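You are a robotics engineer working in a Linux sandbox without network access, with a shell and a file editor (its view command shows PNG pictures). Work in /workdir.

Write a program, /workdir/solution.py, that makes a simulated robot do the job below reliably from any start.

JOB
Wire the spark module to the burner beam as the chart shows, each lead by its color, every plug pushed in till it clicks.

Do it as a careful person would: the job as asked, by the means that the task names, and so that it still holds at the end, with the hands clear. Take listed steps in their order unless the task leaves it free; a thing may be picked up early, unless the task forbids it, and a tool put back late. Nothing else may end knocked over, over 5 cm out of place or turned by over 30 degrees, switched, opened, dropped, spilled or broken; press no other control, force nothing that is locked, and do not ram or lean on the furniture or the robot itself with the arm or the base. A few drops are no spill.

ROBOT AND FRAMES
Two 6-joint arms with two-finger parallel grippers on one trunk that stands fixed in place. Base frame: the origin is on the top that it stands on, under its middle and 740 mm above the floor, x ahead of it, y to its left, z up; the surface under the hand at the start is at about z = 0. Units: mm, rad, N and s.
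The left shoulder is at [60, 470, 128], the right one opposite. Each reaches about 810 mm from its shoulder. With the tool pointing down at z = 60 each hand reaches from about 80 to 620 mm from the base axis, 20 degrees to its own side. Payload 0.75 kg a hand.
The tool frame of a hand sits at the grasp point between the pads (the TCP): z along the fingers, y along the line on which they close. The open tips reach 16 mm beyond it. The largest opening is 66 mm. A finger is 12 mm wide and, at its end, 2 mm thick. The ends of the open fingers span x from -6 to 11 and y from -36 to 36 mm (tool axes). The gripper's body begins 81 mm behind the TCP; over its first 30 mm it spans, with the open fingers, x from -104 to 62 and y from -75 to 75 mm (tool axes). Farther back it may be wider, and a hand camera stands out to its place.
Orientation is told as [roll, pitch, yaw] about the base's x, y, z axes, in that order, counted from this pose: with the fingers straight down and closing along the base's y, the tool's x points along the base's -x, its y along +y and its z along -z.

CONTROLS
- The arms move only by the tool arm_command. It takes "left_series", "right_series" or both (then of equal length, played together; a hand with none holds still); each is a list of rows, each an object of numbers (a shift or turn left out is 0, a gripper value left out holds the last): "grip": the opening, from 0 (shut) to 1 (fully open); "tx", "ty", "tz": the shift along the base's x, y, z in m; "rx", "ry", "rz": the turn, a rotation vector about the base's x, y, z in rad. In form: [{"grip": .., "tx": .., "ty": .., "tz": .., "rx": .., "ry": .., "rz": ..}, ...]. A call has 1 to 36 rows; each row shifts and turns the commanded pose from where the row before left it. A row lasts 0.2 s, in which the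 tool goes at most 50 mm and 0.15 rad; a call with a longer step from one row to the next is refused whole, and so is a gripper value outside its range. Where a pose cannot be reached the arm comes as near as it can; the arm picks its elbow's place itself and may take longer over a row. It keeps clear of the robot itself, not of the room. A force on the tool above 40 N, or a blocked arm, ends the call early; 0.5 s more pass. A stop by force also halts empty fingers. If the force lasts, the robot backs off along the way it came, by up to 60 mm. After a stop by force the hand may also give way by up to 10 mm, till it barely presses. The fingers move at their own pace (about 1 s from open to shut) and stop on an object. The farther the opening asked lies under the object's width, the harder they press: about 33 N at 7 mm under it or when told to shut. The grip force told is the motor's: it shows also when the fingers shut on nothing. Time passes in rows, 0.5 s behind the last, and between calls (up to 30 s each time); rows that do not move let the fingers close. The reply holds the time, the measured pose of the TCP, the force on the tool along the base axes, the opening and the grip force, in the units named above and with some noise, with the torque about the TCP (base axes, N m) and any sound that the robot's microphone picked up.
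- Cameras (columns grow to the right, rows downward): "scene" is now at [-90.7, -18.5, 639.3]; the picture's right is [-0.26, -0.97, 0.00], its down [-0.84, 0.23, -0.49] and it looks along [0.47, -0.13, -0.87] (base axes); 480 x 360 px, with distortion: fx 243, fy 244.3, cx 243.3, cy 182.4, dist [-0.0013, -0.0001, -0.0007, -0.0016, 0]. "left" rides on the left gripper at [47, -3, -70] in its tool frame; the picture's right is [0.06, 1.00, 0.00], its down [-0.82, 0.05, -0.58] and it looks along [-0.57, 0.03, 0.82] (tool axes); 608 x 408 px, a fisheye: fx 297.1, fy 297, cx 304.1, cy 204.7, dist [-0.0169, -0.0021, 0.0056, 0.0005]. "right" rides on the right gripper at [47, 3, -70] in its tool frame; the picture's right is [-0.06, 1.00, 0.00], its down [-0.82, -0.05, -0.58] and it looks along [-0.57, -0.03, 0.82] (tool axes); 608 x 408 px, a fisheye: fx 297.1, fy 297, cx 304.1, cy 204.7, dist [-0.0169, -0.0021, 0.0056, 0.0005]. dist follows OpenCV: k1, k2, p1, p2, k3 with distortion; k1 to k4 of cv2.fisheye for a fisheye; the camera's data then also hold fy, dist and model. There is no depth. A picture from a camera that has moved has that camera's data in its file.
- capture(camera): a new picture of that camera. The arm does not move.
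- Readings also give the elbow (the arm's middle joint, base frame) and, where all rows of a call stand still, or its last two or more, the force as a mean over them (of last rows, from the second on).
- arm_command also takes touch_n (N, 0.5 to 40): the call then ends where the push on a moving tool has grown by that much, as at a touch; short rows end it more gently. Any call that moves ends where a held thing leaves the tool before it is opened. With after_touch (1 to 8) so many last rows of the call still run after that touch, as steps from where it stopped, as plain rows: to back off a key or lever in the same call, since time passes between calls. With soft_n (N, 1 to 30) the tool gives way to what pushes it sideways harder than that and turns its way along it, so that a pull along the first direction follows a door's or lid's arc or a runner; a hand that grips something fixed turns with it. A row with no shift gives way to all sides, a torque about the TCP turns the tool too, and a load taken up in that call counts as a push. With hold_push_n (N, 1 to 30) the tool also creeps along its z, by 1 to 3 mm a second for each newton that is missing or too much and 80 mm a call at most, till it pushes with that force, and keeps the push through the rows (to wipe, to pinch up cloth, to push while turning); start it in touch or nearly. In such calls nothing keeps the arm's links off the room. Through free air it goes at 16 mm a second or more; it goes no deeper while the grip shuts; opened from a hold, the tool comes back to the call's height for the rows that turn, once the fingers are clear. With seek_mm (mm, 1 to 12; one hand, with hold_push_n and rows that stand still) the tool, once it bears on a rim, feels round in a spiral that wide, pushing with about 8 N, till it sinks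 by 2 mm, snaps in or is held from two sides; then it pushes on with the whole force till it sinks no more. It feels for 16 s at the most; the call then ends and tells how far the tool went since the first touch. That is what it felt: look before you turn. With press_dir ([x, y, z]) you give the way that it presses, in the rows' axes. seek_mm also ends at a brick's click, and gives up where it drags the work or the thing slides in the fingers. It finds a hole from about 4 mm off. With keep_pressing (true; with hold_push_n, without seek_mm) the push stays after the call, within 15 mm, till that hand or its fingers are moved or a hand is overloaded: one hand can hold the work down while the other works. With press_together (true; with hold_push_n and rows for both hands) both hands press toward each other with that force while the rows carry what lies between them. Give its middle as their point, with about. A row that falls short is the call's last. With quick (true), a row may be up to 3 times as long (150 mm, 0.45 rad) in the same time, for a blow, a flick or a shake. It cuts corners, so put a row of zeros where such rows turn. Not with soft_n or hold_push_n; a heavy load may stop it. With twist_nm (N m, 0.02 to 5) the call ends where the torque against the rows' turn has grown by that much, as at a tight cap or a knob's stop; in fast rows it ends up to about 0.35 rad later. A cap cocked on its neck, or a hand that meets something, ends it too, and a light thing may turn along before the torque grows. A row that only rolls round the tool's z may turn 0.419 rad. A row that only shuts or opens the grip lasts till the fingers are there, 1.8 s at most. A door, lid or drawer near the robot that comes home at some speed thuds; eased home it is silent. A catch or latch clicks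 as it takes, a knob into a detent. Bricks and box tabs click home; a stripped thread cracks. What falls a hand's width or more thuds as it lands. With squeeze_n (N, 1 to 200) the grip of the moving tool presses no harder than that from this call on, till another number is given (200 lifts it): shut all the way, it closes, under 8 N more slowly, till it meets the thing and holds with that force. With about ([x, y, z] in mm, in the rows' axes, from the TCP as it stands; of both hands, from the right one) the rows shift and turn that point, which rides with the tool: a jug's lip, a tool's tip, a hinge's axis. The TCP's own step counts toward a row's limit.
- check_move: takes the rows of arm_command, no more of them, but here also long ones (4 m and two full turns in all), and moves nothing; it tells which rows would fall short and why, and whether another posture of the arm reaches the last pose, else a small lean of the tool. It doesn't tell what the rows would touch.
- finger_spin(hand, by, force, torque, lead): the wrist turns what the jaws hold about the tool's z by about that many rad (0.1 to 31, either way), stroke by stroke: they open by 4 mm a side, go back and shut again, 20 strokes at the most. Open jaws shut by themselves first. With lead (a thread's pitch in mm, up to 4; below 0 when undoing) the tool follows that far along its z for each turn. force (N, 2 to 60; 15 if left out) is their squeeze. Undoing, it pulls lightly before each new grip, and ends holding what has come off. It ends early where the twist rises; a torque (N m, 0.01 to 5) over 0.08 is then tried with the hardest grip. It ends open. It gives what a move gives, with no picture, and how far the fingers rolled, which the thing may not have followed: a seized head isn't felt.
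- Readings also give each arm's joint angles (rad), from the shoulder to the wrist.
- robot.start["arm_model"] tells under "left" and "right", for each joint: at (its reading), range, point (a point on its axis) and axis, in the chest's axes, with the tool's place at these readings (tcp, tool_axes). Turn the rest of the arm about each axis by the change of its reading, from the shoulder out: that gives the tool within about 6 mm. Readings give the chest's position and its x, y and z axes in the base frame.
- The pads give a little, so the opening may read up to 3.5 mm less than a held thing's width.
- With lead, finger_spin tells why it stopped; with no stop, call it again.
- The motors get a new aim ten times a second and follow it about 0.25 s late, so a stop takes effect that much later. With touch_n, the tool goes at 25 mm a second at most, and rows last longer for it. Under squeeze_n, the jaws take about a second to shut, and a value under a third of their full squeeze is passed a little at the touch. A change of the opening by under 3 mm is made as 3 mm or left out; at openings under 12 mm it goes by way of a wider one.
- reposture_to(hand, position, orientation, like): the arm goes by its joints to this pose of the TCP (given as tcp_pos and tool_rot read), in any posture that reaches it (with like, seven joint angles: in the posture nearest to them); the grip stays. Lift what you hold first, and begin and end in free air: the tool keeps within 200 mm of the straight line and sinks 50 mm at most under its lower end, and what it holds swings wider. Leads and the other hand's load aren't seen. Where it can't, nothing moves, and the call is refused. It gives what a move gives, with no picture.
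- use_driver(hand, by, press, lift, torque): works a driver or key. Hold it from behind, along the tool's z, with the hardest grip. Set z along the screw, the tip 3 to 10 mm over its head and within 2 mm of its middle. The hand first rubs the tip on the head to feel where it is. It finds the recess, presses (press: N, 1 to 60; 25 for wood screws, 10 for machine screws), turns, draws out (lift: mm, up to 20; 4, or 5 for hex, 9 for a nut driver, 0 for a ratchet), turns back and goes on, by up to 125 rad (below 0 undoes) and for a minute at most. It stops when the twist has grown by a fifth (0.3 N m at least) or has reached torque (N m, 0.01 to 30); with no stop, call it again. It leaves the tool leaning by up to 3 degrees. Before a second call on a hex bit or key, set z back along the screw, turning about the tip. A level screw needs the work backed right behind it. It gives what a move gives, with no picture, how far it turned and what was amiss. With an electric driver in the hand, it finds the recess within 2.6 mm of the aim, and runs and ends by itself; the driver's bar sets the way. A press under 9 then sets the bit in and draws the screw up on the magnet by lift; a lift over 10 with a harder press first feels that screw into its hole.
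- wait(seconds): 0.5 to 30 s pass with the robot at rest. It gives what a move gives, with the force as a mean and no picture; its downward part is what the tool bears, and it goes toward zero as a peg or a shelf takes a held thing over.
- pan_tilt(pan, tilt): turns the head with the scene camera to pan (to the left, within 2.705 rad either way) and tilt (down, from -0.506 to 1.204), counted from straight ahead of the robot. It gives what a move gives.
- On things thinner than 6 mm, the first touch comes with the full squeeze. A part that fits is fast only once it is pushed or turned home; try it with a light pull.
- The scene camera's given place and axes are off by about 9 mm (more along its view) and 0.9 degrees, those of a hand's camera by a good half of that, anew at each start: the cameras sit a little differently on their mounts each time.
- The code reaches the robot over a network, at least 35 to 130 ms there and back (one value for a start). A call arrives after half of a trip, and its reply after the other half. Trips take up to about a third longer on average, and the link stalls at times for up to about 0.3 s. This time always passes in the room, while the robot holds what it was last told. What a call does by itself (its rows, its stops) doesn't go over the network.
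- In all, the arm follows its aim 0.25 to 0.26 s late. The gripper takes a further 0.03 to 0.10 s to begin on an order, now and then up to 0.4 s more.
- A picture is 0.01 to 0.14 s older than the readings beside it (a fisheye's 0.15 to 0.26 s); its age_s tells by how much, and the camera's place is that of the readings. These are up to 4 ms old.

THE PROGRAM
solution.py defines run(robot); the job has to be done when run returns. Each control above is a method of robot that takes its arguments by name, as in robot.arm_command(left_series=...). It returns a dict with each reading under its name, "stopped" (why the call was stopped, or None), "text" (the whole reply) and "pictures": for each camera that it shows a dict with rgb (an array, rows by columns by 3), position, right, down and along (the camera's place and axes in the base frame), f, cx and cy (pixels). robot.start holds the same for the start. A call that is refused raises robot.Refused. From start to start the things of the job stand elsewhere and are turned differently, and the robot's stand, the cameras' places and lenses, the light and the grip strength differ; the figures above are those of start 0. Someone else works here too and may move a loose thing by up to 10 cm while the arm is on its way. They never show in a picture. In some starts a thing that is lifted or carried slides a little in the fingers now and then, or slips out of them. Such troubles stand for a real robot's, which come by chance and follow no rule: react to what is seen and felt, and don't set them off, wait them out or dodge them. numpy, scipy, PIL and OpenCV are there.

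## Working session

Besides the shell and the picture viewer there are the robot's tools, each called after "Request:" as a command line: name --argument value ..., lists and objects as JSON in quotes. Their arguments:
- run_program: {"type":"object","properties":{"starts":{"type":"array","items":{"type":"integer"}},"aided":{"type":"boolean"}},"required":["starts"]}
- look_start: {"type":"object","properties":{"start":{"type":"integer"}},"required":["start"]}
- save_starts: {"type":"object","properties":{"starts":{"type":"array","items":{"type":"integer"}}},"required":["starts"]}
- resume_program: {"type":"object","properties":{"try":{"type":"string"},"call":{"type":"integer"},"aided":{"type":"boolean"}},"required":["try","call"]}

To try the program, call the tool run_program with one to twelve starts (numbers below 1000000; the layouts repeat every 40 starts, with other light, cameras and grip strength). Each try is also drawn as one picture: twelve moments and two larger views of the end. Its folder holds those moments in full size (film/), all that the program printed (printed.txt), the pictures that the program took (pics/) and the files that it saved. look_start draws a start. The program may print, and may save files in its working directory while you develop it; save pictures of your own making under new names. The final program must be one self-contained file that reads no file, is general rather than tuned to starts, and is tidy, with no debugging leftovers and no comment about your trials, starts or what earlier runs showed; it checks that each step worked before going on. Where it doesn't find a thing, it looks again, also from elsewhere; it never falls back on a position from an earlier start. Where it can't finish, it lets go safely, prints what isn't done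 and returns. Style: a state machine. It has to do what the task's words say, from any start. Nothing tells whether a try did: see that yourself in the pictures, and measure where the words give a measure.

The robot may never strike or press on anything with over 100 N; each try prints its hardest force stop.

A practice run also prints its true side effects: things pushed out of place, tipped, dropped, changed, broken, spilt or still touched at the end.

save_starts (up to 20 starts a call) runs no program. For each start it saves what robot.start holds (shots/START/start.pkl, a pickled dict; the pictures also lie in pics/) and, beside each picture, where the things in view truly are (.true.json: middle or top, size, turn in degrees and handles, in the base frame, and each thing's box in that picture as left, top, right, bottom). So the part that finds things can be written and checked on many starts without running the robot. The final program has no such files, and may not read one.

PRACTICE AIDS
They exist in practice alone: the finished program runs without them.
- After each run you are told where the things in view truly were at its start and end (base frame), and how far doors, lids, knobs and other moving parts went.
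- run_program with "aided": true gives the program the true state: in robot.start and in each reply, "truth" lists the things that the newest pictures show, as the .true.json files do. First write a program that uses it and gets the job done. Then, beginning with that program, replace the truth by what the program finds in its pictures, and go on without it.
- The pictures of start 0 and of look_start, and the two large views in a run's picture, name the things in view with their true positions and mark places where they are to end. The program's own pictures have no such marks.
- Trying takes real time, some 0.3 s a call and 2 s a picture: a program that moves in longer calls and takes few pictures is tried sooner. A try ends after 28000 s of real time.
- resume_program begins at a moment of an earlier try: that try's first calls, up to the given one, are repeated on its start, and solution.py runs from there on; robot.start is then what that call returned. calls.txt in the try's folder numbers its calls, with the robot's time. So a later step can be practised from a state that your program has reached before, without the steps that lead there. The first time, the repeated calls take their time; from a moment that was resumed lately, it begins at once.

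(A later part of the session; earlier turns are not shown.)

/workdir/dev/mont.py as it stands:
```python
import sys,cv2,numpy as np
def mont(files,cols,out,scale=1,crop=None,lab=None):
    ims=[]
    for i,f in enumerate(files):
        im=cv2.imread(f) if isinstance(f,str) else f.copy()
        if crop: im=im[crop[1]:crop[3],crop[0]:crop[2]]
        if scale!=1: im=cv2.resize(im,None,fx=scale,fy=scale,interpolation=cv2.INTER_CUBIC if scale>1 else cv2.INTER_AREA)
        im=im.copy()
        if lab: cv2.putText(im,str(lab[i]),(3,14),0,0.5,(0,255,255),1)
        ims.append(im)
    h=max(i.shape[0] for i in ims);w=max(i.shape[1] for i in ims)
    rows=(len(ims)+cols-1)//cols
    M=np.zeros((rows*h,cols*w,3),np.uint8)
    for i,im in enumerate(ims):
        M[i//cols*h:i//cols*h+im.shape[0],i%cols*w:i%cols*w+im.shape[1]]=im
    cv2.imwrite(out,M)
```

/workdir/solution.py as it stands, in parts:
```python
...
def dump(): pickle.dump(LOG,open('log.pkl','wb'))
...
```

View /workdir/v/a.png

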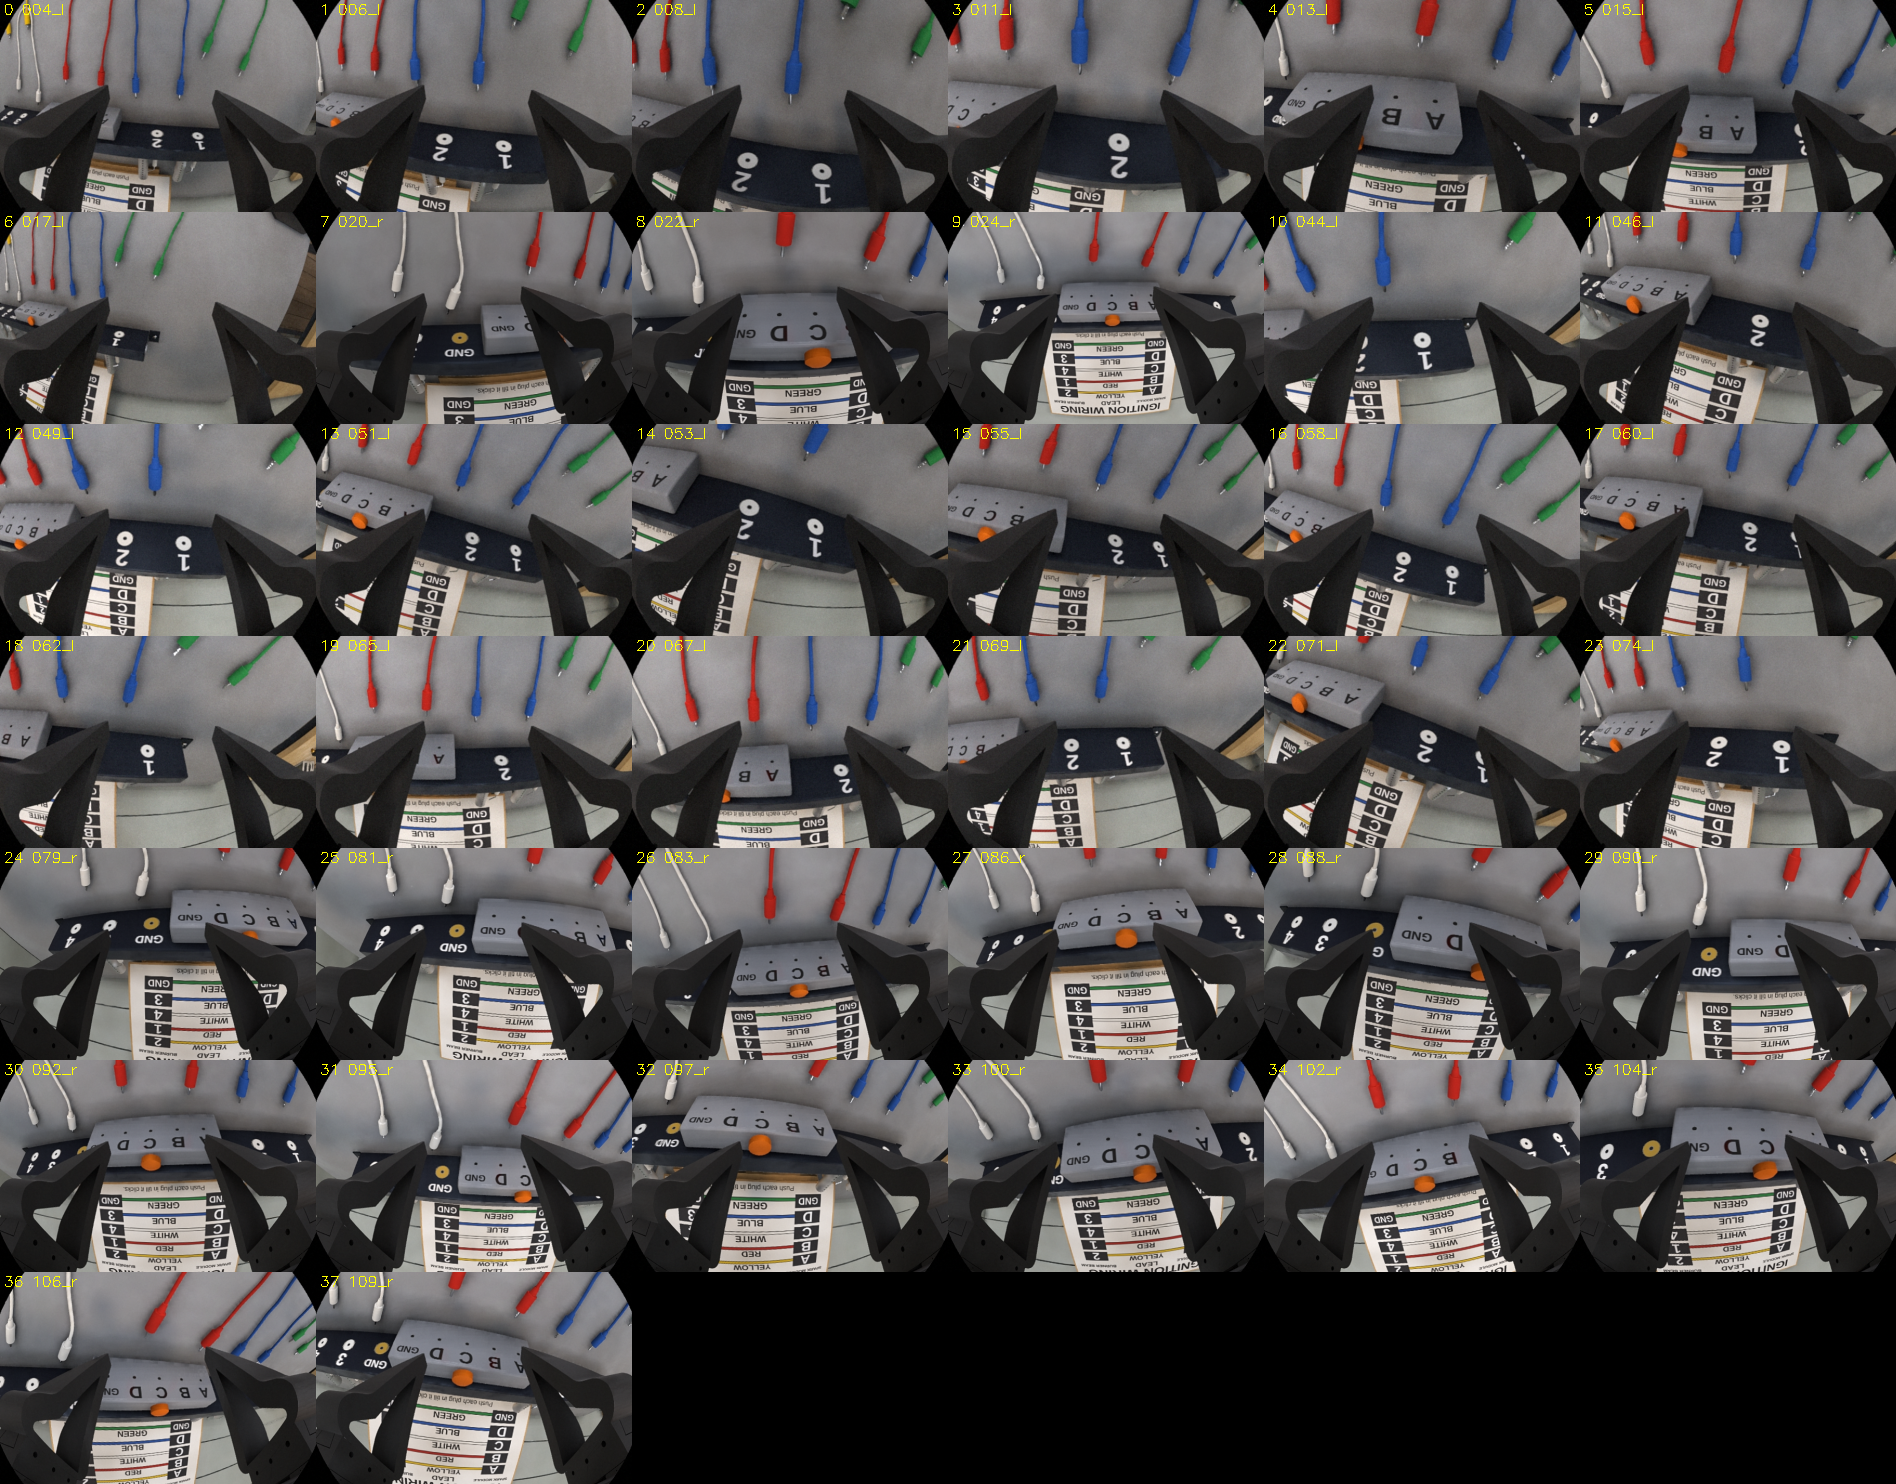

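```bash
mkdir -p /workdir/src; cd /workdir/src
cat > p1_geometry.py <<'E'


# ---------------------------------------------------------------- geometry

def unit(v):
    return v / (np.linalg.norm(v, axis=-1, keepdims=True) + 1e-12)


def turn(vector):
    return cv2.Rodrigues(np.asarray(vector, float))[0]


def turn_vector(matrix):
    return Rotation.from_matrix(matrix).as_rotvec()


def wrap(angle):
    return (angle + np.pi) % (2 * np.pi) - np.pi


def heading(yaw, rise=0.0):
    return np.array([np.cos(yaw) * np.cos(rise), np.sin(yaw) * np.cos(rise), np.sin(rise)])


def frame(position=(0, 0, 0), axes=np.eye(3)):
    pose = np.eye(4)
    pose[:3, :3], pose[:3, 3] = axes, position
    return pose


def carry(pose, points):
    return np.asarray(points, float) @ pose[:3, :3].T + pose[:3, 3]


def shifted(pose, shift):
    return frame(pose[:3, 3] + shift, pose[:3, :3])


def difference(start, end):
    """The shift and the rotation vector that lead from one pose to another."""
    return end[:3, 3] - start[:3, 3], turn_vector(end[:3, :3] @ start[:3, :3].T)


def hand_axes(yaw=0.0, pitch=0.0, roll=0.0):
    """Tool axes with the fingers leaning by pitch toward the heading yaw, rolled about that heading."""
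    return turn([0, 0, yaw]) @ turn([roll, 0, 0]) @ turn([0, -pitch, 0]) @ FINGERS_DOWN


def estimate(mean, cover, residuals, guess=None, rounds=4):
    """Robust iterated Kalman update; residuals(x) gives errors in standard deviations."""
    state = (mean if guess is None else guess).copy()
    steps = np.sqrt(np.diag(cover)) * 1e-3 + 1e-8
    information = inv(cover)
    for count in range(rounds):
        errors = residuals(state)
        slopes = np.array([(residuals(state + step) - errors) / size
                           for step, size in zip(np.diag(steps), steps)]).T
        weights = np.ones(len(errors))
        for _ in range(4 if count else 1):
            weighted = slopes.T * weights
            spread = inv(information + weighted @ slopes)
            change = spread @ (information @ (mean - state) - weighted @ errors)
            weights = 1 / (1 + ((errors + slopes @ change) / 2.5) ** 2)
        state += change
    return state, (spread + spread.T) / 2


class Chain:
    """Kinematics of one arm's six moving joints, in the base frame."""

    def __init__(self, start, side):
        model = start['arm_model'][side]
        chest = frame(start['chest position'], np.array(start['chest axes']).T)
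        limits = np.array(model['range'])
        self.moving = limits[:, 1] > limits[:, 0]
        self.limits = limits[self.moving]
        self.rest = np.array(model['at'])[self.moving]
        self.points = carry(chest, model['point'])[self.moving]
        self.axes = unit(np.array(model['axis']) @ chest[:3, :3].T)[self.moving]
        axes = Rotation.from_matrix(np.array(model['tool_axes']).T).as_matrix()
        self.tool = chest @ frame(model['tcp'], axes)

    def links(self, angles):
        poses = [np.eye(4)]
        for axis, point, angle in zip(self.axes, self.points, angles - self.rest):
            axes = turn(axis * angle)
            poses.append(poses[-1] @ frame(point - axes @ point, axes))
        return np.array(poses[1:])

    def pose(self, angles):
        return self.links(angles)[-1] @ self.tool

    def jacobian(self, angles):
        links = self.links(angles)
        pose = links[-1] @ self.tool
        axes = np.einsum('nij,nj->ni', links[:, :3, :3], self.axes)
        points = np.einsum('nij,nj->ni', links[:, :3, :3], self.points) + links[:, :3, 3]
        return pose, np.vstack([np.cross(axes, pose[:3, 3] - points).T, axes.T])

    def solve(self, goal, angles):
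        """Joint angles for a pose, found from the given ones, and the miss that remains."""
        scale = np.array([1, 1, 1, 200, 200, 200])
        for _ in range(25):
            pose, jacobian = self.jacobian(angles)
            error = np.concatenate(difference(pose, goal)) * scale
            if np.abs(error).max() < 0.005:
                break
            jacobian *= scale[:, None]
            step = np.linalg.solve(jacobian.T @ jacobian + 4 * np.eye(6), jacobian.T @ error)
            angles = np.clip(angles + step / max(1, np.abs(step).max() / 0.4), *self.limits.T)
        return angles, np.abs(error).max()


# ---------------------------------------------------------------- pictures

def sample(image, pixels):
    """Bilinear values of a one-channel image at pixel places of any shape."""
    return ndimage.map_coordinates(image, [pixels[..., 1], pixels[..., 0]], order=1, mode='nearest')


def peak_offset(before, middle, after):
    return np.clip(0.5 * (before - after) / np.minimum(before - 2 * middle + after, -1e-9), -1, 1)


def find_edges(field, pixels, normals, reach):
    """Where the field falls most steeply along each normal, and by how much it falls there."""
    along = np.arange(-reach - 1.5, reach + 1.51, 0.5)
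    values = sample(field, pixels[:, None] + along[:, None] * normals[:, None])
    falls = values[:, :-4] - values[:, 4:]
    best = 1 + falls[:, 1:-1].argmax(1)
    rows = np.arange(len(falls))
    offset = along[best + 2] + 0.5 * peak_offset(*(falls[rows, best + k] for k in (-1, 0, 1)))
    return pixels + offset[:, None] * normals, falls[rows, best]


class View:
    """A picture, its lens, and the camera's pose in the frame that is being worked in."""

    def __init__(self, picture):
        self.rgb = np.asarray(picture['rgb'], np.float32)
        self.grey = self.rgb.mean(2)
        self.focal = np.array([picture['f'], picture.get('fy', picture['f'])])
        self.centre = np.array([picture['cx'], picture['cy']])
        self.fisheye = picture.get('model') == 'fisheye'
        self.bend = np.r_[1, picture['dist']] if self.fisheye else None
        axes = np.array([picture[name] for name in ('right', 'down', 'along')]).T
        self.pose = frame(picture['position'], Rotation.from_matrix(axes).as_matrix())
        self.open = np.ones(self.grey.shape, np.float32)

    @property
    def eye(self):
        return self.pose[:3, 3]

    def project(self, points, pose=None):
        pose = self.pose if pose is None else pose
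        local = (np.asarray(points, float) - pose[:3, 3]) @ pose[:3, :3]
        if not self.fisheye:
            return local[..., :2] / np.maximum(local[..., 2:], 1e-6) * self.focal + self.centre
        angle = np.arctan2(np.linalg.norm(local[..., :2], axis=-1), local[..., 2])
        radius = angle * polyval(angle ** 2, self.bend)
        return unit(local[..., :2]) * radius[..., None] * self.focal + self.centre

    def rays(self, pixels):
        flat = (np.asarray(pixels, float) - self.centre) / self.focal
        radius = np.linalg.norm(flat, axis=-1, keepdims=True)
        angle = np.arctan(radius)
        if self.fisheye:
            angle = radius
            for _ in range(4):
                angle = radius / polyval(angle ** 2, self.bend)
        return np.concatenate([unit(flat) * np.sin(angle), np.cos(angle)], -1) @ self.pose[:3, :3].T

    def on_level(self, pixels, height):
        rays = self.rays(pixels)
        return self.eye + rays * (height - self.eye[2]) / np.minimum(rays[..., 2:], -1e-3)

    def grain(self, point):
        """The size of a pixel at that point, in mm."""
        return np.linalg.norm(point - self.eye, axis=-1) / self.focal[0]

    def sees(self, pixels):
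        size = np.array(self.grey.shape[::-1])
        inside = ((pixels > 1) & (pixels < size - 2)).all(-1)
        return inside & (sample(self.open, pixels) > 0.99)

    def upright(self, middle, half_width, half_height, step):
        """Pixel places of an upright patch that faces the robot, as the robot would see it."""
        across, down = (np.arange(-round(half / step), round(half / step) + 1) * step
                        for half in (half_width, half_height))
        return self.project(middle - across[None, :, None] * LEFT - down[:, None, None] * UP)
E
cat > p0_head.py <<'E'
import cv2
import numpy as np
from collections import namedtuple
from functools import lru_cache
from numpy.linalg import inv
from numpy.polynomial.polynomial import polyval
from scipy import ndimage
from scipy.optimize import linear_sum_assignment
from scipy.spatial.transform import Rotation
AHEAD, LEFT, UP = np.eye(3)
FINGERS_DOWN = np.diag([-1.0, 1.0, -1.0])
E
cd ../dev; cat > glyph.py <<'E'
import pickle,cv2,numpy as np
from scipy.optimize import least_squares
from mont import mont
G={'A':(98,[[(8,104),(44,0),(54,0),(90,104)],[(24,68),(74,68)]]),
'B':(89,[[(10,0),(10,100)],[(10,8),(58,8),(73,20),(71,38),(52,48),(10,48)],[(52,48),(75,58),(77,80),(58,92),(10,92)]]),
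'C':(95,[[(85,28),(72,12),(50,7),(26,13),(11,36),(11,64),(26,87),(50,93),(72,88),(85,70)]]),
'D':(89,[[(10,0),(10,100)],[(10,8),(42,8),(66,17),(78,38),(78,62),(66,83),(42,92),(10,92)]]),
'G':(98,[[(85,25),(72,11),(50,7),(26,13),(11,36),(11,64),(26,87),(55,93),(88,80),(88,55),(60,55)]]),
'N':(86,[[(9,104),(9,0),(14,0),(72,100),(77,100),(77,-4)]]),
'1':(68,[[(8,24),(37,3),(37,92)],[(0,92),(68,92)]]),
'2':(70,[[(9,22),(18,10),(45,8),(60,24),(52,44),(20,70),(7,92),(70,92)]]),
'3':(72,[[(10,21),(22,9),(48,9),(60,24),(52,42),(31,48),(54,54),(62,74),(48,92),(22,91),(9,76)]]),
'4':(78,[[(56,104),(56,0),(50,0),(4,72),(78,72)]])}
O=pickle.load(open('ortho.pkl','rb'))
def crop(k,y,z0,z1,hw):
    res,Y=((.4,300),(.15,100))[k];g=O[k].astype(np.float32).mean(2)
    c=g[int((100-z1)/res):int((100-z0)/res),int((Y-y-hw)/res):int((Y-y+hw)/res)]
    c=c if k==0 else -c
    lo,hi=np.percentile(c,20),np.percentile(c,97);return np.clip((c-lo)/(hi-lo),0,1),res,(y+hw,z1)
T={'A':crop(1,68,43,65,11),'B':crop(1,34,43,65,11),'C':crop(1,0,43,65,11),'D':crop(1,-34,43,65,11),'1':crop(0,245,46,74,13),'2':crop(0,165,46,74,13),'4':crop(0,-255,46,74,13),'3':crop(0,-185,46,74,13)}
def draw(w,L,X,Y,r=9.5):
    d=np.full(X.shape,1e9)
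    for l in L:
        l=np.array(l,float)
        for a,b in zip(l[:-1],l[1:]):
            t=np.clip(((X-a[0])*(b-a)[0]+(Y-a[1])*(b-a)[1])/((b-a)@(b-a)+1e-9),0,1)
            d=np.minimum(d,np.hypot(X-a[0]-t*(b-a)[0],Y-a[1]-t*(b-a)[1]))
    s=np.minimum(r-d,np.minimum(np.minimum(X,w-X),np.minimum(Y,100-Y)))
    return 1/(1+np.exp(-np.clip(s/1.8,-30,30)))
ims=[]
for k,(c,res,(y0,z0)) in T.items():
    w,L=G[k];n=np.cumsum([0]+[len(l) for l in L]);v0=np.concatenate(L).ravel().astype(float)
    V,U=np.mgrid[:c.shape[0],:c.shape[1]]
    def mod(z):
        v=z[3:].reshape(-1,2);return draw(w,[v[a:b] for a,b in zip(n[:-1],n[1:])],(U-z[0])/z[2]*100+w/2,(V-z[1])/z[2]*100+50)
    z=np.r_[c.shape[1]/2,c.shape[0]/2,(16 if k in 'ABCD' else 22)/res,v0]
    z[:3]=least_squares(lambda p:(mod(np.r_[p,v0])-c).ravel(),z[:3]).x
    if k!='3': z=least_squares(lambda z:np.r_[(mod(z)-c).ravel()*100/z[2],(z[3:]-v0)*.3],z,max_nfev=15).x
    v=z[3:].reshape(-1,2).round().astype(int)
    print(k,'y %.2f z %.2f h %.2f'%(y0-z[0]*res,z0-z[1]*res,z[2]*res),'ncc %.3f'%np.corrcoef(mod(z).ravel(),c.ravel())[0,1],'|'.join(' '.join(f'{a},{b}' for a,b in v[i:j]) for i,j in zip(n[:-1],n[1:])))
    ims.append(cv2.resize((np.dstack([c,mod(z),c])*255).astype(np.uint8),(200,200)))
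mont(ims,8,'../v/a.png')
E
python glyph.py
```

```text
A y 68.37 z 53.72 h 15.67 ncc 0.993 8,104 45,0 52,1 90,104|24,66 74,66
B y 34.02 z 53.81 h 15.81 ncc 0.988 10,0 10,100|9,7 56,6 74,20 71,36 56,48 9,49|57,47 76,61 81,79 58,95 9,93
C y 0.31 z 53.86 h 15.49 ncc 0.992 84,21 72,12 51,3 24,15 12,35 12,66 25,85 51,97 72,88 85,77
D y -33.98 z 53.94 h 15.82 ncc 0.991 10,0 10,100|10,8 42,6 67,17 79,37 78,63 67,83 42,94 10,91
1 y 245.35 z 60.66 h 22.50 ncc 0.987 8,21 36,7 35,92|0,94 68,93
2 y 165.75 z 60.81 h 22.44 ncc 0.993 11,22 21,12 43,8 59,23 53,44 21,71 7,90 70,92
4 y -255.51 z 61.56 h 22.74 ncc 0.962 54,104 59,1 53,2 6,68 77,71
3 y -185.39 z 61.42 h 22.29 ncc 0.913 10,21 22,9 48,9 60,24 52,42 31,48 54,54 62,74 48,92 22,91 9,76
```

View /workdir/v/a.png

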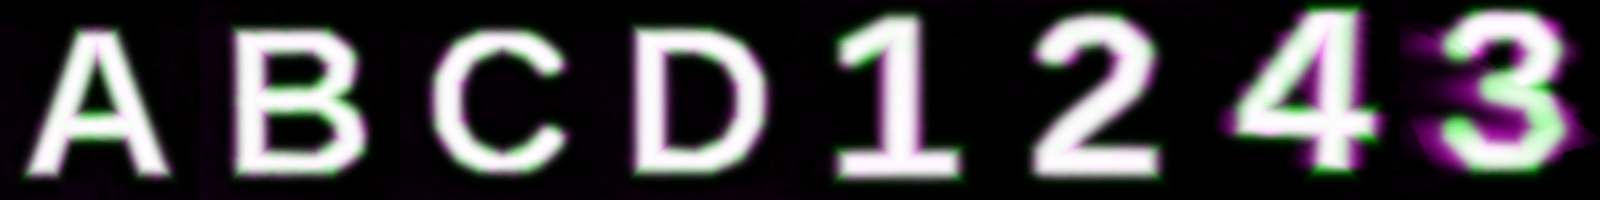

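```bash
cd /workdir/src
cat >> p0_head.py <<'E'
SIDES = {'left': 1, 'right': -1}

# The work frame lies on the table under socket C: x into the sockets, y to the left, z up (mm).
SOCKET_HEIGHT = 32.0
MODULE_DEPTH, MODULE_HALF_WIDTH, MODULE_HEIGHT = 32.0, 88.0, 64.0
BEAM_HALF_WIDTH, BEAM_HEIGHT = 300.0, 72.0
BUTTON = np.array([14.0, 0.0, 73.0])
MODULE_SOCKETS = {'A': 68.0, 'B': 34.0, 'C': 0.0, 'D': -34.0, 'GND': -68.0}
BEAM_SOCKETS = {'1': 245.0, '2': 165.0, 'GND': -120.0, '3': -185.0, '4': -255.0}

# Width and pen strokes of each printed character, for a height of 100.
GLYPHS = {
    'A': (98, '8,104 45,0 52,0 90,104|24,66 74,66'),
    'B': (89, '10,0 10,100|9,7 56,6 74,20 71,36 56,48 9,49|57,47 76,61 81,79 58,95 9,93'),
    'C': (95, '84,21 72,12 51,3 24,15 12,35 12,66 25,85 51,97 72,88 85,77'),
    'D': (89, '10,0 10,100|10,8 42,6 67,17 79,37 78,63 67,83 42,94 10,91'),
    'G': (98, '85,21 72,11 51,3 24,15 12,35 12,66 25,85 55,96 89,80 89,56 60,56'),
    'N': (86, '9,104 9,0 14,0 72,100 77,100 77,-4'),
    '1': (68, '8,21 36,7 35,92|0,94 68,93'),
    '2': (70, '11,22 21,12 43,8 59,23 53,44 21,71 7,90 70,92'),
    '3': (72, '10,21 22,9 48,9 60,24 52,42 31,48 54,54 62,74 48,92 22,91 9,76'),
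    '4': (78, '56,104 57,0 52,0 5,70 78,71'),
}
E
cat > p2_marks.py <<'E'


# ---------------------------------------------------------------- sockets and their labels

Socket = namedtuple('Socket', 'part label place')
Mark = namedtuple('Mark', 'socket place drawing size sign')
Drawing = namedtuple('Drawing', 'text outer inner', defaults=('', 0.0, 0.0))


@lru_cache(None)
def lettering(text):
    """The text as a picture, ink 1 on 0, 100 pixels high."""
    parts = []
    for character in text:
        width, strokes = GLYPHS[character]
        canvas = np.zeros((100, width + 1), np.uint8)
        lines = [np.array([point.split(',') for point in stroke.split()], np.int32)
                 for stroke in strokes.split('|')]
        cv2.polylines(canvas, lines, False, 1, 18)
        parts += [canvas, np.zeros((100, 13), np.uint8)]
    return np.hstack(parts[:-1]).astype(np.float32)


def render(drawing, half_size, step, blur):
    """A text of height outer, or a ring from radius inner to outer, as a camera would show it."""
    across, down = (np.arange(-3 * round(half / step), 3 * round(half / step) + 1) * step / 3
                    for half in half_size)
    grid = np.stack(np.meshgrid(across, down), -1)
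    if drawing.text:
        ink = np.pad(lettering(drawing.text), 1)
        image = sample(ink, grid * 100 / drawing.outer + (np.array(ink.shape[::-1]) - 1) / 2)
    else:
        radius = np.linalg.norm(grid, axis=-1)
        image = ((radius >= drawing.inner) & (radius <= drawing.outer)).astype(np.float32)
    return ndimage.gaussian_filter(image, 3 * np.asarray(blur)[::-1] / step)[::3, ::3]


def correlate(image, known, template):
    """Normalised correlation over the known pixels; nil where too little of the template is known."""
    def slide(big, small):
        return cv2.matchTemplate(big.astype(np.float32), small.astype(np.float32), cv2.TM_CCORR)

    image, ones = (image - image.mean()) * known, np.ones_like(template)
    count = np.maximum(slide(known, ones), 1)
    image_sum, template_sum = slide(image, ones), slide(known, template)
    image_power = slide(image ** 2, ones) - image_sum ** 2 / count
    template_power = slide(known, template ** 2) - template_sum ** 2 / count
    score = slide(image, template) - image_sum * template_sum / count
    score /= np.sqrt(np.maximum(image_power, 9 * count) * np.maximum(template_power, 1e-3))
    return score * (template_power > 0.5 * template.var() * template.size)


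def match(view, mark, reach):
    """The score and the pixel place of a mark, looked for within reach mm of where it should be."""
    grain = view.grain(mark.place)
    slant = np.abs(unit(mark.place - view.eye))
    if slant[0] < 0.4 or not view.sees(view.project(mark.place + reach * STAR)).any():
        return 0.0, None
    step = 0.7 * grain
    blur = 0.8 * grain / np.sqrt(1 - slant[1:] ** 2)
    template = render(mark.drawing, mark.size, step, blur)
    margin = int(reach / step) + 2
    pixels = view.upright(mark.place, *((np.array(template.shape[::-1]) // 2 + margin) * step), step)
    scores = correlate(mark.sign * sample(view.grey, pixels), view.sees(pixels), template)
    row, column = np.unravel_index(scores.argmax(), scores.shape)
    if not (0 < row < 2 * margin and 0 < column < 2 * margin):
        return 0.0, None
    around = scores[row - 1:row + 2, column - 1:column + 2]
    if around.min() <= 0:
        return 0.0, None
    shift = (column - margin + peak_offset(*around[1])) * LEFT + (row - margin + peak_offset(*around[:, 1])) * UP
    return around[1, 1], view.project(mark.place - step * shift)


def socket_marks(socket):
    place = np.array(socket.place)
    on_module = socket.part == 'module'
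    height = (15.7 if on_module else 22.4) * (0.555 if len(socket.label) > 1 else 1)
    width = lettering(socket.label).shape[1] * height / 100
    text = Drawing(socket.label, height), (width / 2 + 2.5, height / 2 + 2.5)
    if on_module:
        return [Mark(socket, place + MODULE_LABEL, *text, -1),
                Mark(socket, place, Drawing(outer=2.2), (4.5, 4.5), -1)]
    return [Mark(socket, place + BEAM_LABEL, *text, 1),
            Mark(socket, place, Drawing(outer=11.8, inner=2.2), (14.5, 14.5), 1)]


MODULE_LABEL, BEAM_LABEL = np.array([0, 0, 21.0]), np.array([0, 0, 27.3])
STAR = np.array([0 * UP, LEFT, -LEFT, UP, -UP])
SOCKETS = ([Socket('module', label, (0.0, y, SOCKET_HEIGHT)) for label, y in MODULE_SOCKETS.items()]
           + [Socket('beam', label, (MODULE_DEPTH, y, SOCKET_HEIGHT)) for label, y in BEAM_SOCKETS.items()])
MARKS = [mark for socket in SOCKETS for mark in socket_marks(socket)]


def find_button(view):
    """Where the scene camera sees the module's orange button, or None."""
    red, green, blue = np.moveaxis(view.rgb, 2, 0)
    orange = (red > 1.55 * green) & (red < 3.2 * green) & (green > 1.5 * blue) & (red > 110)
    count, _, stats, middles = cv2.connectedComponentsWithStats(orange.astype(np.uint8))
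    best = (0.0, None)
    for area, middle in zip(stats[1:, cv2.CC_STAT_AREA], middles[1:]):
        place = view.on_level(middle, BUTTON[2])
        area = area * view.grain(place) ** 2
        if 120 < area < 900 and area > best[0] and 250 < place[0] < 750 and abs(place[1]) < 350:
            best = (area, place)
    return best[1]


# ---------------------------------------------------------------- where hand and camera truly are

def finger_edges(width):
    """Points on the fingers' outline and the outline's direction there, in the tool frame."""
    corners = np.array([[14.5, 12.2, -15], [7.3, 1.6, 16.3], [7.3, 0, 16.3], [-2.7, 0, 16.4], [-10.6, 0, -30]])
    shares = np.linspace(0.1, 0.93, 10), [0.5], np.linspace(0.15, 0.85, 8), np.linspace(0.05, 0.8, 10)
    points, directions = [], []
    for sign in (-1, 1):
        own = (corners + LEFT * width / 2) * [1, sign, 1]
        for start, end, parts in zip(own, own[1:], shares):
            points += [start + part * (end - start) for part in parts]
            directions += [-sign * unit(end - start)] * len(parts)
    return np.array(points), np.array(directions)


def outward(view, points, directions, pose=None):
    """Pixel places of outline points, and the normals to the left of the outline's direction."""
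    pixels = view.project(points, pose)
    along = unit(view.project(points + 0.1 * directions, pose) - pixels)
    return pixels, along[:, ::-1] * [1, -1]


def fit_mount(side, views, widths):
    """The camera's pose on the hand, from the fingers' edges, and the share of edges that fit."""
    sign = SIDES[side]
    axes = np.array([[0.06 * sign, -0.8167, -0.574], [0.9982, 0.049 * sign, 0.0343 * sign], [0, -0.575, 0.818]])
    nominal = frame([47, -3 * sign, -70], Rotation.from_matrix(axes).as_matrix())

    def mount(state):
        return frame(nominal[:3, 3] + state[:3], turn(state[3:]) @ nominal[:3, :3])

    outlines = [finger_edges(width) for width in widths]
    darkness = [-cv2.GaussianBlur(view.grey, (0, 0), 0.7) for view in views]
    shifts = np.mgrid[-18:18.1:1.5, -10:10.1:1, -21:21.1:3].reshape(3, -1).T
    votes = 0
    for view, outline, dark in zip(views, outlines, darkness):
        normals = outward(view, *outline, nominal)[1]
        pixels = view.project(outline[0] - shifts[:, None], nominal)
        votes += np.clip(sample(dark, pixels - 2.5 * normals) - sample(dark, pixels + 2.5 * normals), -10, 40).sum(1)
    state = np.r_[shifts[votes.argmax()], 0, 0, 0]
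    points = np.vstack([outline[0] for outline in outlines])
    for reach in (4, 3, 2, 2):
        found = []
        for view, outline, dark in zip(views, outlines, darkness):
            pixels, normals = outward(view, *outline, mount(state))
            found.append((*find_edges(dark, pixels, normals, reach), normals))
        edges, falls, normals = map(np.concatenate, zip(*found))
        weights = np.clip((falls - 10) / 25, 0, 1) / 0.4

        def errors(state):
            return ((views[0].project(points, mount(state)) - edges) * normals).sum(1) * weights

        state = estimate(np.zeros(6), np.diag([5, 4, 6, 0.01, 0.01, 0.01]) ** 2, errors, state)[0]
    return mount(state), np.mean((np.abs(errors(state)) < 2.5) & (weights > 1))


def cover_up(view, outline):
    """Mark what lies within a closed outline of points as hidden in the view."""
    outline = np.asarray(outline, float)
    dense = np.concatenate(np.linspace(outline, np.roll(outline, -1, 0), 8, axis=1))
    cv2.fillPoly(view.open, [np.round(view.project(dense)).astype(np.int32)], 0)


def hide_fingers(view, tool, width):
    shape = np.array([[-25, -1, -78], [-11, -0.8, -30], [-3.5, -0.8, 17], [8.3, -0.8, 17], [8.3, 2, 17],
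                      [16, 12, -15], [28, 30, -30], [36, 110, -40], [-25, 110, -78]])
    rows, columns = np.indices(view.open.shape)
    view.open[np.hypot(columns - view.centre[0], rows - view.centre[1]) > 0.495 * view.open.shape[1]] = 0
    for sign in (-1, 1):
        cover_up(view, carry(tool, (shape + LEFT * width / 2) * [1, sign, 1]))


class Locator:
    """Turns an arm's joint readings into the tool's true pose in the work frame.

    Its state holds the joints' offsets, the work frame's place and turn, and a small
    local error of the tool's pose that fades as the arm moves on.
    """

    LOCAL = np.array([1.3, 1.3, 1.3, 0.006, 0.006, 0.006])

    def __init__(self, chain, work_place):
        self.chain = chain
        self.state = np.r_[np.zeros(6), work_place[:2], 0, np.zeros(6)]
        self.cover = np.diag(np.r_[0.025, 0.015, 0.02, 0.05, 0.03, 0.03, 15, 15, 0.08, self.LOCAL]) ** 2
        self.mount = None

    def parts(self, state=None):
        state = self.state if state is None else state
        return state[:6], frame([*state[6:8], 0], turn(UP * state[8])), frame(state[9:12], turn(state[12:]))

    def tool(self, angles, state=None):
        offsets, work, local = self.parts(state)
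        return inv(work) @ self.chain.pose(angles + offsets) @ local

    def solve(self, goal, angles):
        offsets, work, local = self.parts()
        angles, miss = self.chain.solve(work @ goal @ inv(local), angles + offsets)
        return angles - offsets, miss

    def travel(self, distance):
        keep = np.r_[np.ones(9), np.full(6, np.exp(-(distance + 2) / 200))]
        self.state = self.state * keep
        self.cover = self.cover * np.outer(keep, keep) + np.diag((1 - keep ** 2) * np.r_[np.zeros(9), self.LOCAL] ** 2)

    def doubt(self, angles, state, cover, points):
        """How far, in mm, points may lie from where the camera expects them."""
        def seen(state):
            return carry(inv(self.tool(angles, state) @ self.mount), points)

        middle = seen(state)
        return np.sqrt(sum(((seen(state + 1e-2 * column) - middle) ** 2).sum(1)
                           for column in np.linalg.cholesky(cover).T)) * 1e2

    def adjust(self, view, angles, found, guess):
        places = np.array([MARKS[index].place for index in found])
        pixels = np.array(list(found.values()))
        noise = np.hypot(0.3, 0.12 / view.grain(places))[:, None]

        def errors(state):
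            return ((view.project(places, self.tool(angles, state) @ self.mount) - pixels) / noise).ravel()

        state, cover = estimate(self.state, self.cover, errors, guess)
        view.pose = self.tool(angles, state) @ self.mount
        fits = np.abs(errors(state)).reshape(-1, 2).max(1) < 4
        return state, cover, [index for index, fit in zip(found, fits) if fit]

    def grow(self, view, angles, wanted, found):
        """From the marks found so far, find more of the wanted ones, the surest first."""
        state, cover, waiting = self.state, self.cover, [index for index in wanted if index not in found]
        doubts = None
        while waiting:
            if doubts is None:
                if found:
                    state, cover, _ = self.adjust(view, angles, found, state)
                doubts = self.doubt(angles, state, cover, [mark.place for mark in MARKS])
            index = min(waiting, key=lambda index: doubts[index] + 5 * (not MARKS[index].drawing.text))
            waiting.remove(index)
            score, pixel = match(view, MARKS[index], min(2 + 3 * doubts[index], 16))
            if score > 0.75:
                found[index], doubts = pixel, None
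        return found

    def register(self, view, angles, filled):
        """Correct the state and the view's pose by the sockets in view; returns those that were used."""
        expected = view.pose
        wanted = [index for index, mark in enumerate(MARKS)
                  if (mark.drawing.text or mark.socket not in filled) and view.grain(mark.place) < 1.4]
        doubts = self.doubt(angles, self.state, self.cover, [mark.place for mark in MARKS])
        lost = doubts.min() > 8
        seeds = [{}]
        if lost:
            hits = [(*match(view, MARKS[index], 45), index) for index in wanted if MARKS[index].drawing.text]
            seeds = [{index: pixel} for score, pixel, index in sorted(hits, key=lambda hit: -hit[0])[:4] if score > 0.6]
        found = {}
        for seed in seeds:
            view.pose = expected
            found = max(found, self.grow(view, angles, wanted, seed), key=len)
        if found:
            state = self.adjust(view, angles, found, self.state)[0]
            hits = {index: match(view, MARKS[index], 2.5) for index in wanted}
            found = {index: pixel for index, (score, pixel) in hits.items() if score > 0.8}
        if found:
            state, cover, used = self.adjust(view, angles, found, state)
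            if len(used) >= max(5 if lost else 1, 0.6 * len(found)):
                self.state, self.cover = state, cover
                return {index: found[index] for index in used}
        view.pose = expected
        return {}
E
cat > ../dev/build.sh <<'E'
#!/bin/bash
# build.sh [extra dev files]: the library goes to dev/lib.py, the program to solution.py
cd /workdir; cat src/p?_*.py > dev/lib.py
if [ $# -gt 0 ]; then if [ "$1" = final ]; then cp dev/lib.py solution.py; else cat dev/lib.py "$@" > solution.py; fi; fi
E
chmod +x ../dev/build.sh; ../dev/build.sh; cd ../dev
cat > t1.py <<'E'
from lib import *
import pickle,time,glob
from mont import mont
np.set_printoptions(precision=2,suppress=True,linewidth=200)
def rd(ch,st,h):
    T=frame(st[h+'_tcp_pos'],Rotation.from_euler('xyz',st[h+'_tool_rot']).as_matrix()@FINGERS_DOWN)
    return ch.solve(T,np.array(st[h+'_joint angles'])[ch.moving])[0]
def pics(run):
    for d in pickle.load(open(glob.glob(f'../runs/{run}_*/log.pkl')[0],'rb')):
        if 'left_tcp_pos' in d: st=d
        for h,p in d['pictures'].items():
            if h!='scene': yield h,p,st,d
S=pickle.load(open('../shots/0/start.pkl','rb'))
def setup():
    b=find_button(View(S['pictures']['scene']))
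    L={h:Locator(Chain(S,h),b-BUTTON) for h in SIDES}
    for h in SIDES:
        F=[(View(p),st[h+'_grip_width']) for hh,p,st,d in pics('009') if hh==h and d['tag']=='fing' and st[h+'_grip_width']>5]
        L[h].mount,ok=fit_mount(h,*zip(*F));print(h,[f[1] for f in F],L[h].mount[:3,3],ok)
    return L
if __name__=='__main__':
    L=setup();ims=[];OBS=[]
    for run in('004','005'):
        for h,p,st,d in pics(run):
            l=L[h];q=rd(l.chain,st,h);v=View(p);l.travel(100);T=l.tool(q);v.pose=T@l.mount;hide_fingers(v,T,st[h+'_grip_width'])
            t=time.time();f=l.register(v,q,());T2=l.tool(q);OBS.append((h,q,v,f))
            r=[np.linalg.norm(v.project(MARKS[i].place)-f[i]) for i in f]
            print(h[0],len(f),'jump',T2[:3,3]-T[:3,3],'rms %.2f'%np.sqrt(np.mean(np.square(r+[0]))),'dq',np.degrees(l.state[:6]),l.state[6:9],'loc',l.state[9:12],'%.1f'%(time.time()-t))
            im=(v.rgb[...,::-1]*(1+(1-v.open[...,None])*[0,0,2])).clip(0,255).astype(np.uint8).copy()
            for i in f: cv2.circle(im,tuple(np.round(f[i]).astype(int)),3,(0,255,0),-1)
            ims.append(im)
    mont(ims[::5],3,'../v/a.png')
    pickle.dump(OBS,open('obs.pkl','wb'));pickle.dump(L,open('loc.pkl','wb'))
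E
python t1.py
```

```text
left [66.0, 46.0, 26.0, 13.0] [ 48.11  -4.43 -65.16] 0.6939655172413793
right [66.0, 46.0, 26.0, 13.0] [ 48.22   2.53 -76.33] 0.6637931034482759
r 8 jump [-2.32  2.11  0.9 ] rms 0.17 dq [ 0.65 -0.11 -0.07  0.12 -0.96 -0.56] [444.16 -99.38  -0.03] loc [0.06 0.01 0.1 ] 1.9
l 8 jump [-8.64  3.28 -0.63] rms 0.13 dq [-0.63  0.05  0.12  3.8  -0.1   0.39] [ 436.84 -107.92   -0.02] loc [-0.    0.07  0.05] 1.9
l 4 jump [1.03 0.52 1.1 ] rms 0.13 dq [-0.69  0.05 -0.05  4.13 -0.09  0.63] [ 436.4  -108.64   -0.01] loc [-0.09  0.02 -0.12] 0.4
l 4 jump [-0.83 -2.23  5.44] rms 0.38 dq [-0.83 -0.29 -0.14  4.64  0.33  0.55] [ 435.02 -107.23   -0.01] loc [ 1.15 -1.09 -1.94] 0.4
l 4 jump [2.94 3.25 1.2 ] rms 0.41 dq [-1.07 -0.33 -0.21  4.95  0.29  0.22] [ 434.33 -109.     -0.02] loc [-0.9   0.57 -1.77] 0.5
l 2 jump [-0.52  4.6  -5.05] rms 0.57 dq [-1.29  0.73 -1.75  5.42  1.2  -1.2 ] [ 431.9  -114.56   -0.04] loc [1.57 2.24 1.34] 0.3
l 0 jump [0. 0. 0.] rms 0.00 dq [-1.29  0.73 -1.75  5.42  1.2  -1.2 ] [ 431.9  -114.56   -0.04] loc [0.95 1.35 0.8 ] 0.1
l 0 jump [0. 0. 0.] rms 0.00 dq [-1.29  0.73 -1.75  5.42  1.2  -1.2 ] [ 431.9  -114.56   -0.04] loc [0.57 0.81 0.48] 0.1
l 2 jump [-0.08 -1.35  0.94] rms 0.36 dq [-1.37  0.95 -2.12  5.5   1.16 -1.63] [ 432.72 -115.62   -0.04] loc [ 0.19 -0.48  0.18] 0.2
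r 4 jump [ 1.14 -4.44  3.7 ] rms 0.25 dq [ 0.34 -1.13  0.86  0.29 -1.3  -1.86] [440.41 -97.85  -0.02] loc [ 0.06 -0.3  -0.93] 0.4
r 6 jump [ 1.79 -1.47 -3.96] rms 0.25 dq [ 0.12 -0.48  0.3   0.4  -1.03 -2.74] [439.85 -96.29  -0.  ] loc [ 0.95 -0.66  0.56] 0.6
r 8 jump [ 2.34  2.41 -2.76] rms 0.20 dq [-0.   -0.76  0.92  0.28 -1.53 -3.38] [438.16 -97.93   0.01] loc [0.8  0.49 2.14] 0.6
r 8 jump [ 0.01 -0.8   1.38] rms 0.17 dq [-0.01 -0.61  0.65  0.26 -1.5  -3.42] [438.83 -96.92   0.01] loc [0.71 0.05 0.47] 0.6
l 8 jump [ 0.76  0.55 -0.48] rms 0.19 dq [-1.41  1.16 -2.47  5.37  1.54 -1.76] [ 432.6  -115.31   -0.04] loc [-0.35  0.37  0.39] 0.6
l 2 jump [ 0.04  1.58 -1.89] rms 0.50 dq [-1.44  0.93 -2.05  5.57  1.29 -1.6 ] [ 432.19 -115.16   -0.04] loc [0.37 0.6  1.53] 0.3
l 12 jump [-0.45 -1.05 -0.44] rms 0.32 dq [-1.4   0.89 -1.98  5.64  1.26 -1.33] [ 432.08 -114.76   -0.04] loc [ 0.61 -0.04  1.35] 1.0
l 5 jump [ 0.97  2.16 -1.62] rms 0.38 dq [-1.42  0.68 -1.67  5.87  1.28 -1.1 ] [ 430.9  -114.09   -0.03] loc [0.68 1.2  2.15] 0.6
l 13 jump [ 0.15  0.55 -0.46] rms 0.27 dq [-1.4   0.65 -1.59  5.83  1.23 -1.13] [ 430.92 -114.17   -0.03] loc [0.22 1.01 1.69] 1.1
l 6 jump [ 0.24 -1.95 -0.9 ] rms 0.55 dq [-1.37  0.59 -1.47  5.86  1.17 -0.85] [ 431.   -113.52   -0.03] loc [ 0.79 -0.77  1.61] 0.7
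l 10 jump [ 0.87 -1.23  1.55] rms 0.29 dq [-1.34  0.26 -0.95  5.85  0.98 -0.67] [ 430.36 -112.14   -0.03] loc [ 0.01 -0.97 -0.01] 0.9
l 10 jump [-0.06  2.03 -1.28] rms 0.28 dq [-1.28  0.07 -0.59  5.91  0.88 -0.41] [ 429.61 -111.6    -0.02] loc [-0.11  0.93  0.79] 0.8
l 11 jump [-0.22 -0.31 -0.78] rms 0.29 dq [-1.27  0.07 -0.57  5.89  0.83 -0.4 ] [ 429.79 -111.62   -0.02] loc [0.29 0.33 1.04] 1.0
l 4 jump [ 0.51  1.1  -0.72] rms 0.23 dq [-1.25  0.02 -0.49  5.91  0.83 -0.33] [ 429.47 -111.62   -0.02] loc [-0.06  0.79  1.56] 0.4
l 4 jump [ 0.36 -0.88  0.38] rms 0.29 dq [-1.26 -0.03 -0.41  5.9   0.8  -0.33] [ 429.41 -111.25   -0.02] loc [-0.32 -0.18  0.62] 0.4
l 6 jump [ 0.24 -0.34  0.19] rms 0.26 dq [-1.26 -0.03 -0.41  5.89  0.79 -0.33] [ 429.41 -111.17   -0.02] loc [-0.45 -0.35  0.23] 0.5
l 4 jump [-0.01  0.53 -0.6 ] rms 0.38 dq [-1.26 -0.04 -0.38  5.9   0.8  -0.34] [ 429.26 -111.16   -0.02] loc [-0.04  0.15  0.74] 0.4
l 11 jump [-0.4  -0.8  -0.28] rms 0.35 dq [-1.26 -0.04 -0.39  5.88  0.79 -0.32] [ 429.39 -111.07   -0.02] loc [ 0.55 -0.41  0.67] 1.0
l 8 jump [0.39 0.12 0.29] rms 0.35 dq [-1.27 -0.02 -0.41  5.88  0.72 -0.31] [ 429.56 -111.27   -0.02] loc [-0.03 -0.13  0.22] 0.7
r 14 jump [-0.5   2.74 -0.95] rms 0.25 dq [ 0.03 -0.49  0.57  0.17 -1.41 -3.32] [438.88 -98.07   0.01] loc [1.12 1.46 0.34] 1.2
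r 8 jump [-0.2   0.52  0.07] rms 0.24 dq [ 0.04 -0.46  0.53  0.15 -1.39 -3.31] [439.   -98.11   0.01] loc [0.77 1.17 0.03] 0.8
r 8 jump [-0.88 -0.18 -0.19] rms 0.15 dq [ 0.06 -0.43  0.49  0.15 -1.31 -3.21] [439.19 -98.2    0.01] loc [ 1.05  0.67 -0.04] 0.7
r 12 jump [-0.89  0.42 -0.72] rms 0.23 dq [ 0.07 -0.35  0.4   0.14 -1.26 -3.18] [439.48 -98.1    0.01] loc [1.45 0.6  0.17] 1.0
r 8 jump [ 0.53  0.6  -0.07] rms 0.41 dq [ 0.08 -0.3   0.32  0.14 -1.19 -3.13] [439.51 -98.14   0.01] loc [0.47 0.73 0.33] 0.8
r 6 jump [-0.63 -0.14  0.17] rms 0.28 dq [ 0.09 -0.32  0.35  0.12 -1.22 -3.16] [439.6  -98.13   0.01] loc [ 0.72  0.33 -0.07] 0.6
r 8 jump [-0.43  0.05 -0.52] rms 0.15 dq [ 0.09 -0.26  0.28  0.12 -1.2  -3.14] [439.81 -97.93   0.01] loc [0.85 0.25 0.2 ] 0.7
r 8 jump [0.16 0.17 0.18] rms 0.21 dq [ 0.1  -0.22  0.22  0.11 -1.16 -3.14] [439.89 -97.84   0.01] loc [0.34 0.21 0.04] 0.7
r 12 jump [-1.17  0.12 -0.49] rms 0.23 dq [ 0.12 -0.22  0.22  0.11 -1.14 -3.06] [440.04 -97.86   0.01] loc [1.11 0.49 0.19] 1.1
r 8 jump [ 0.4   0.01 -0.2 ] rms 0.18 dq [ 0.11 -0.21  0.21  0.1  -1.11 -3.07] [439.98 -97.88   0.01] loc [0.5  0.39 0.42] 0.7
r 6 jump [-0.48 -0.9  -0.58] rms 0.13 dq [ 0.12 -0.19  0.2   0.1  -1.1  -3.04] [440.07 -97.81   0.01] loc [ 0.73 -0.63  0.52] 0.5
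r 10 jump [0.53 0.81 0.02] rms 0.24 dq [ 0.12 -0.18  0.18  0.12 -1.06 -2.97] [439.96 -97.96   0.01] loc [-0.06  0.14  0.61] 0.9
r 9 jump [-0.01  0.23  0.54] rms 0.14 dq [ 0.12 -0.17  0.15  0.12 -1.06 -3.  ] [440.05 -97.83   0.01] loc [-0.29  0.3  -0.02] 0.8
r 14 jump [-0.61 -0.2  -0.59] rms 0.23 dq [ 0.13 -0.13  0.11  0.11 -1.06 -3.01] [440.24 -97.62   0.01] loc [0.55 0.19 0.24] 1.2
```

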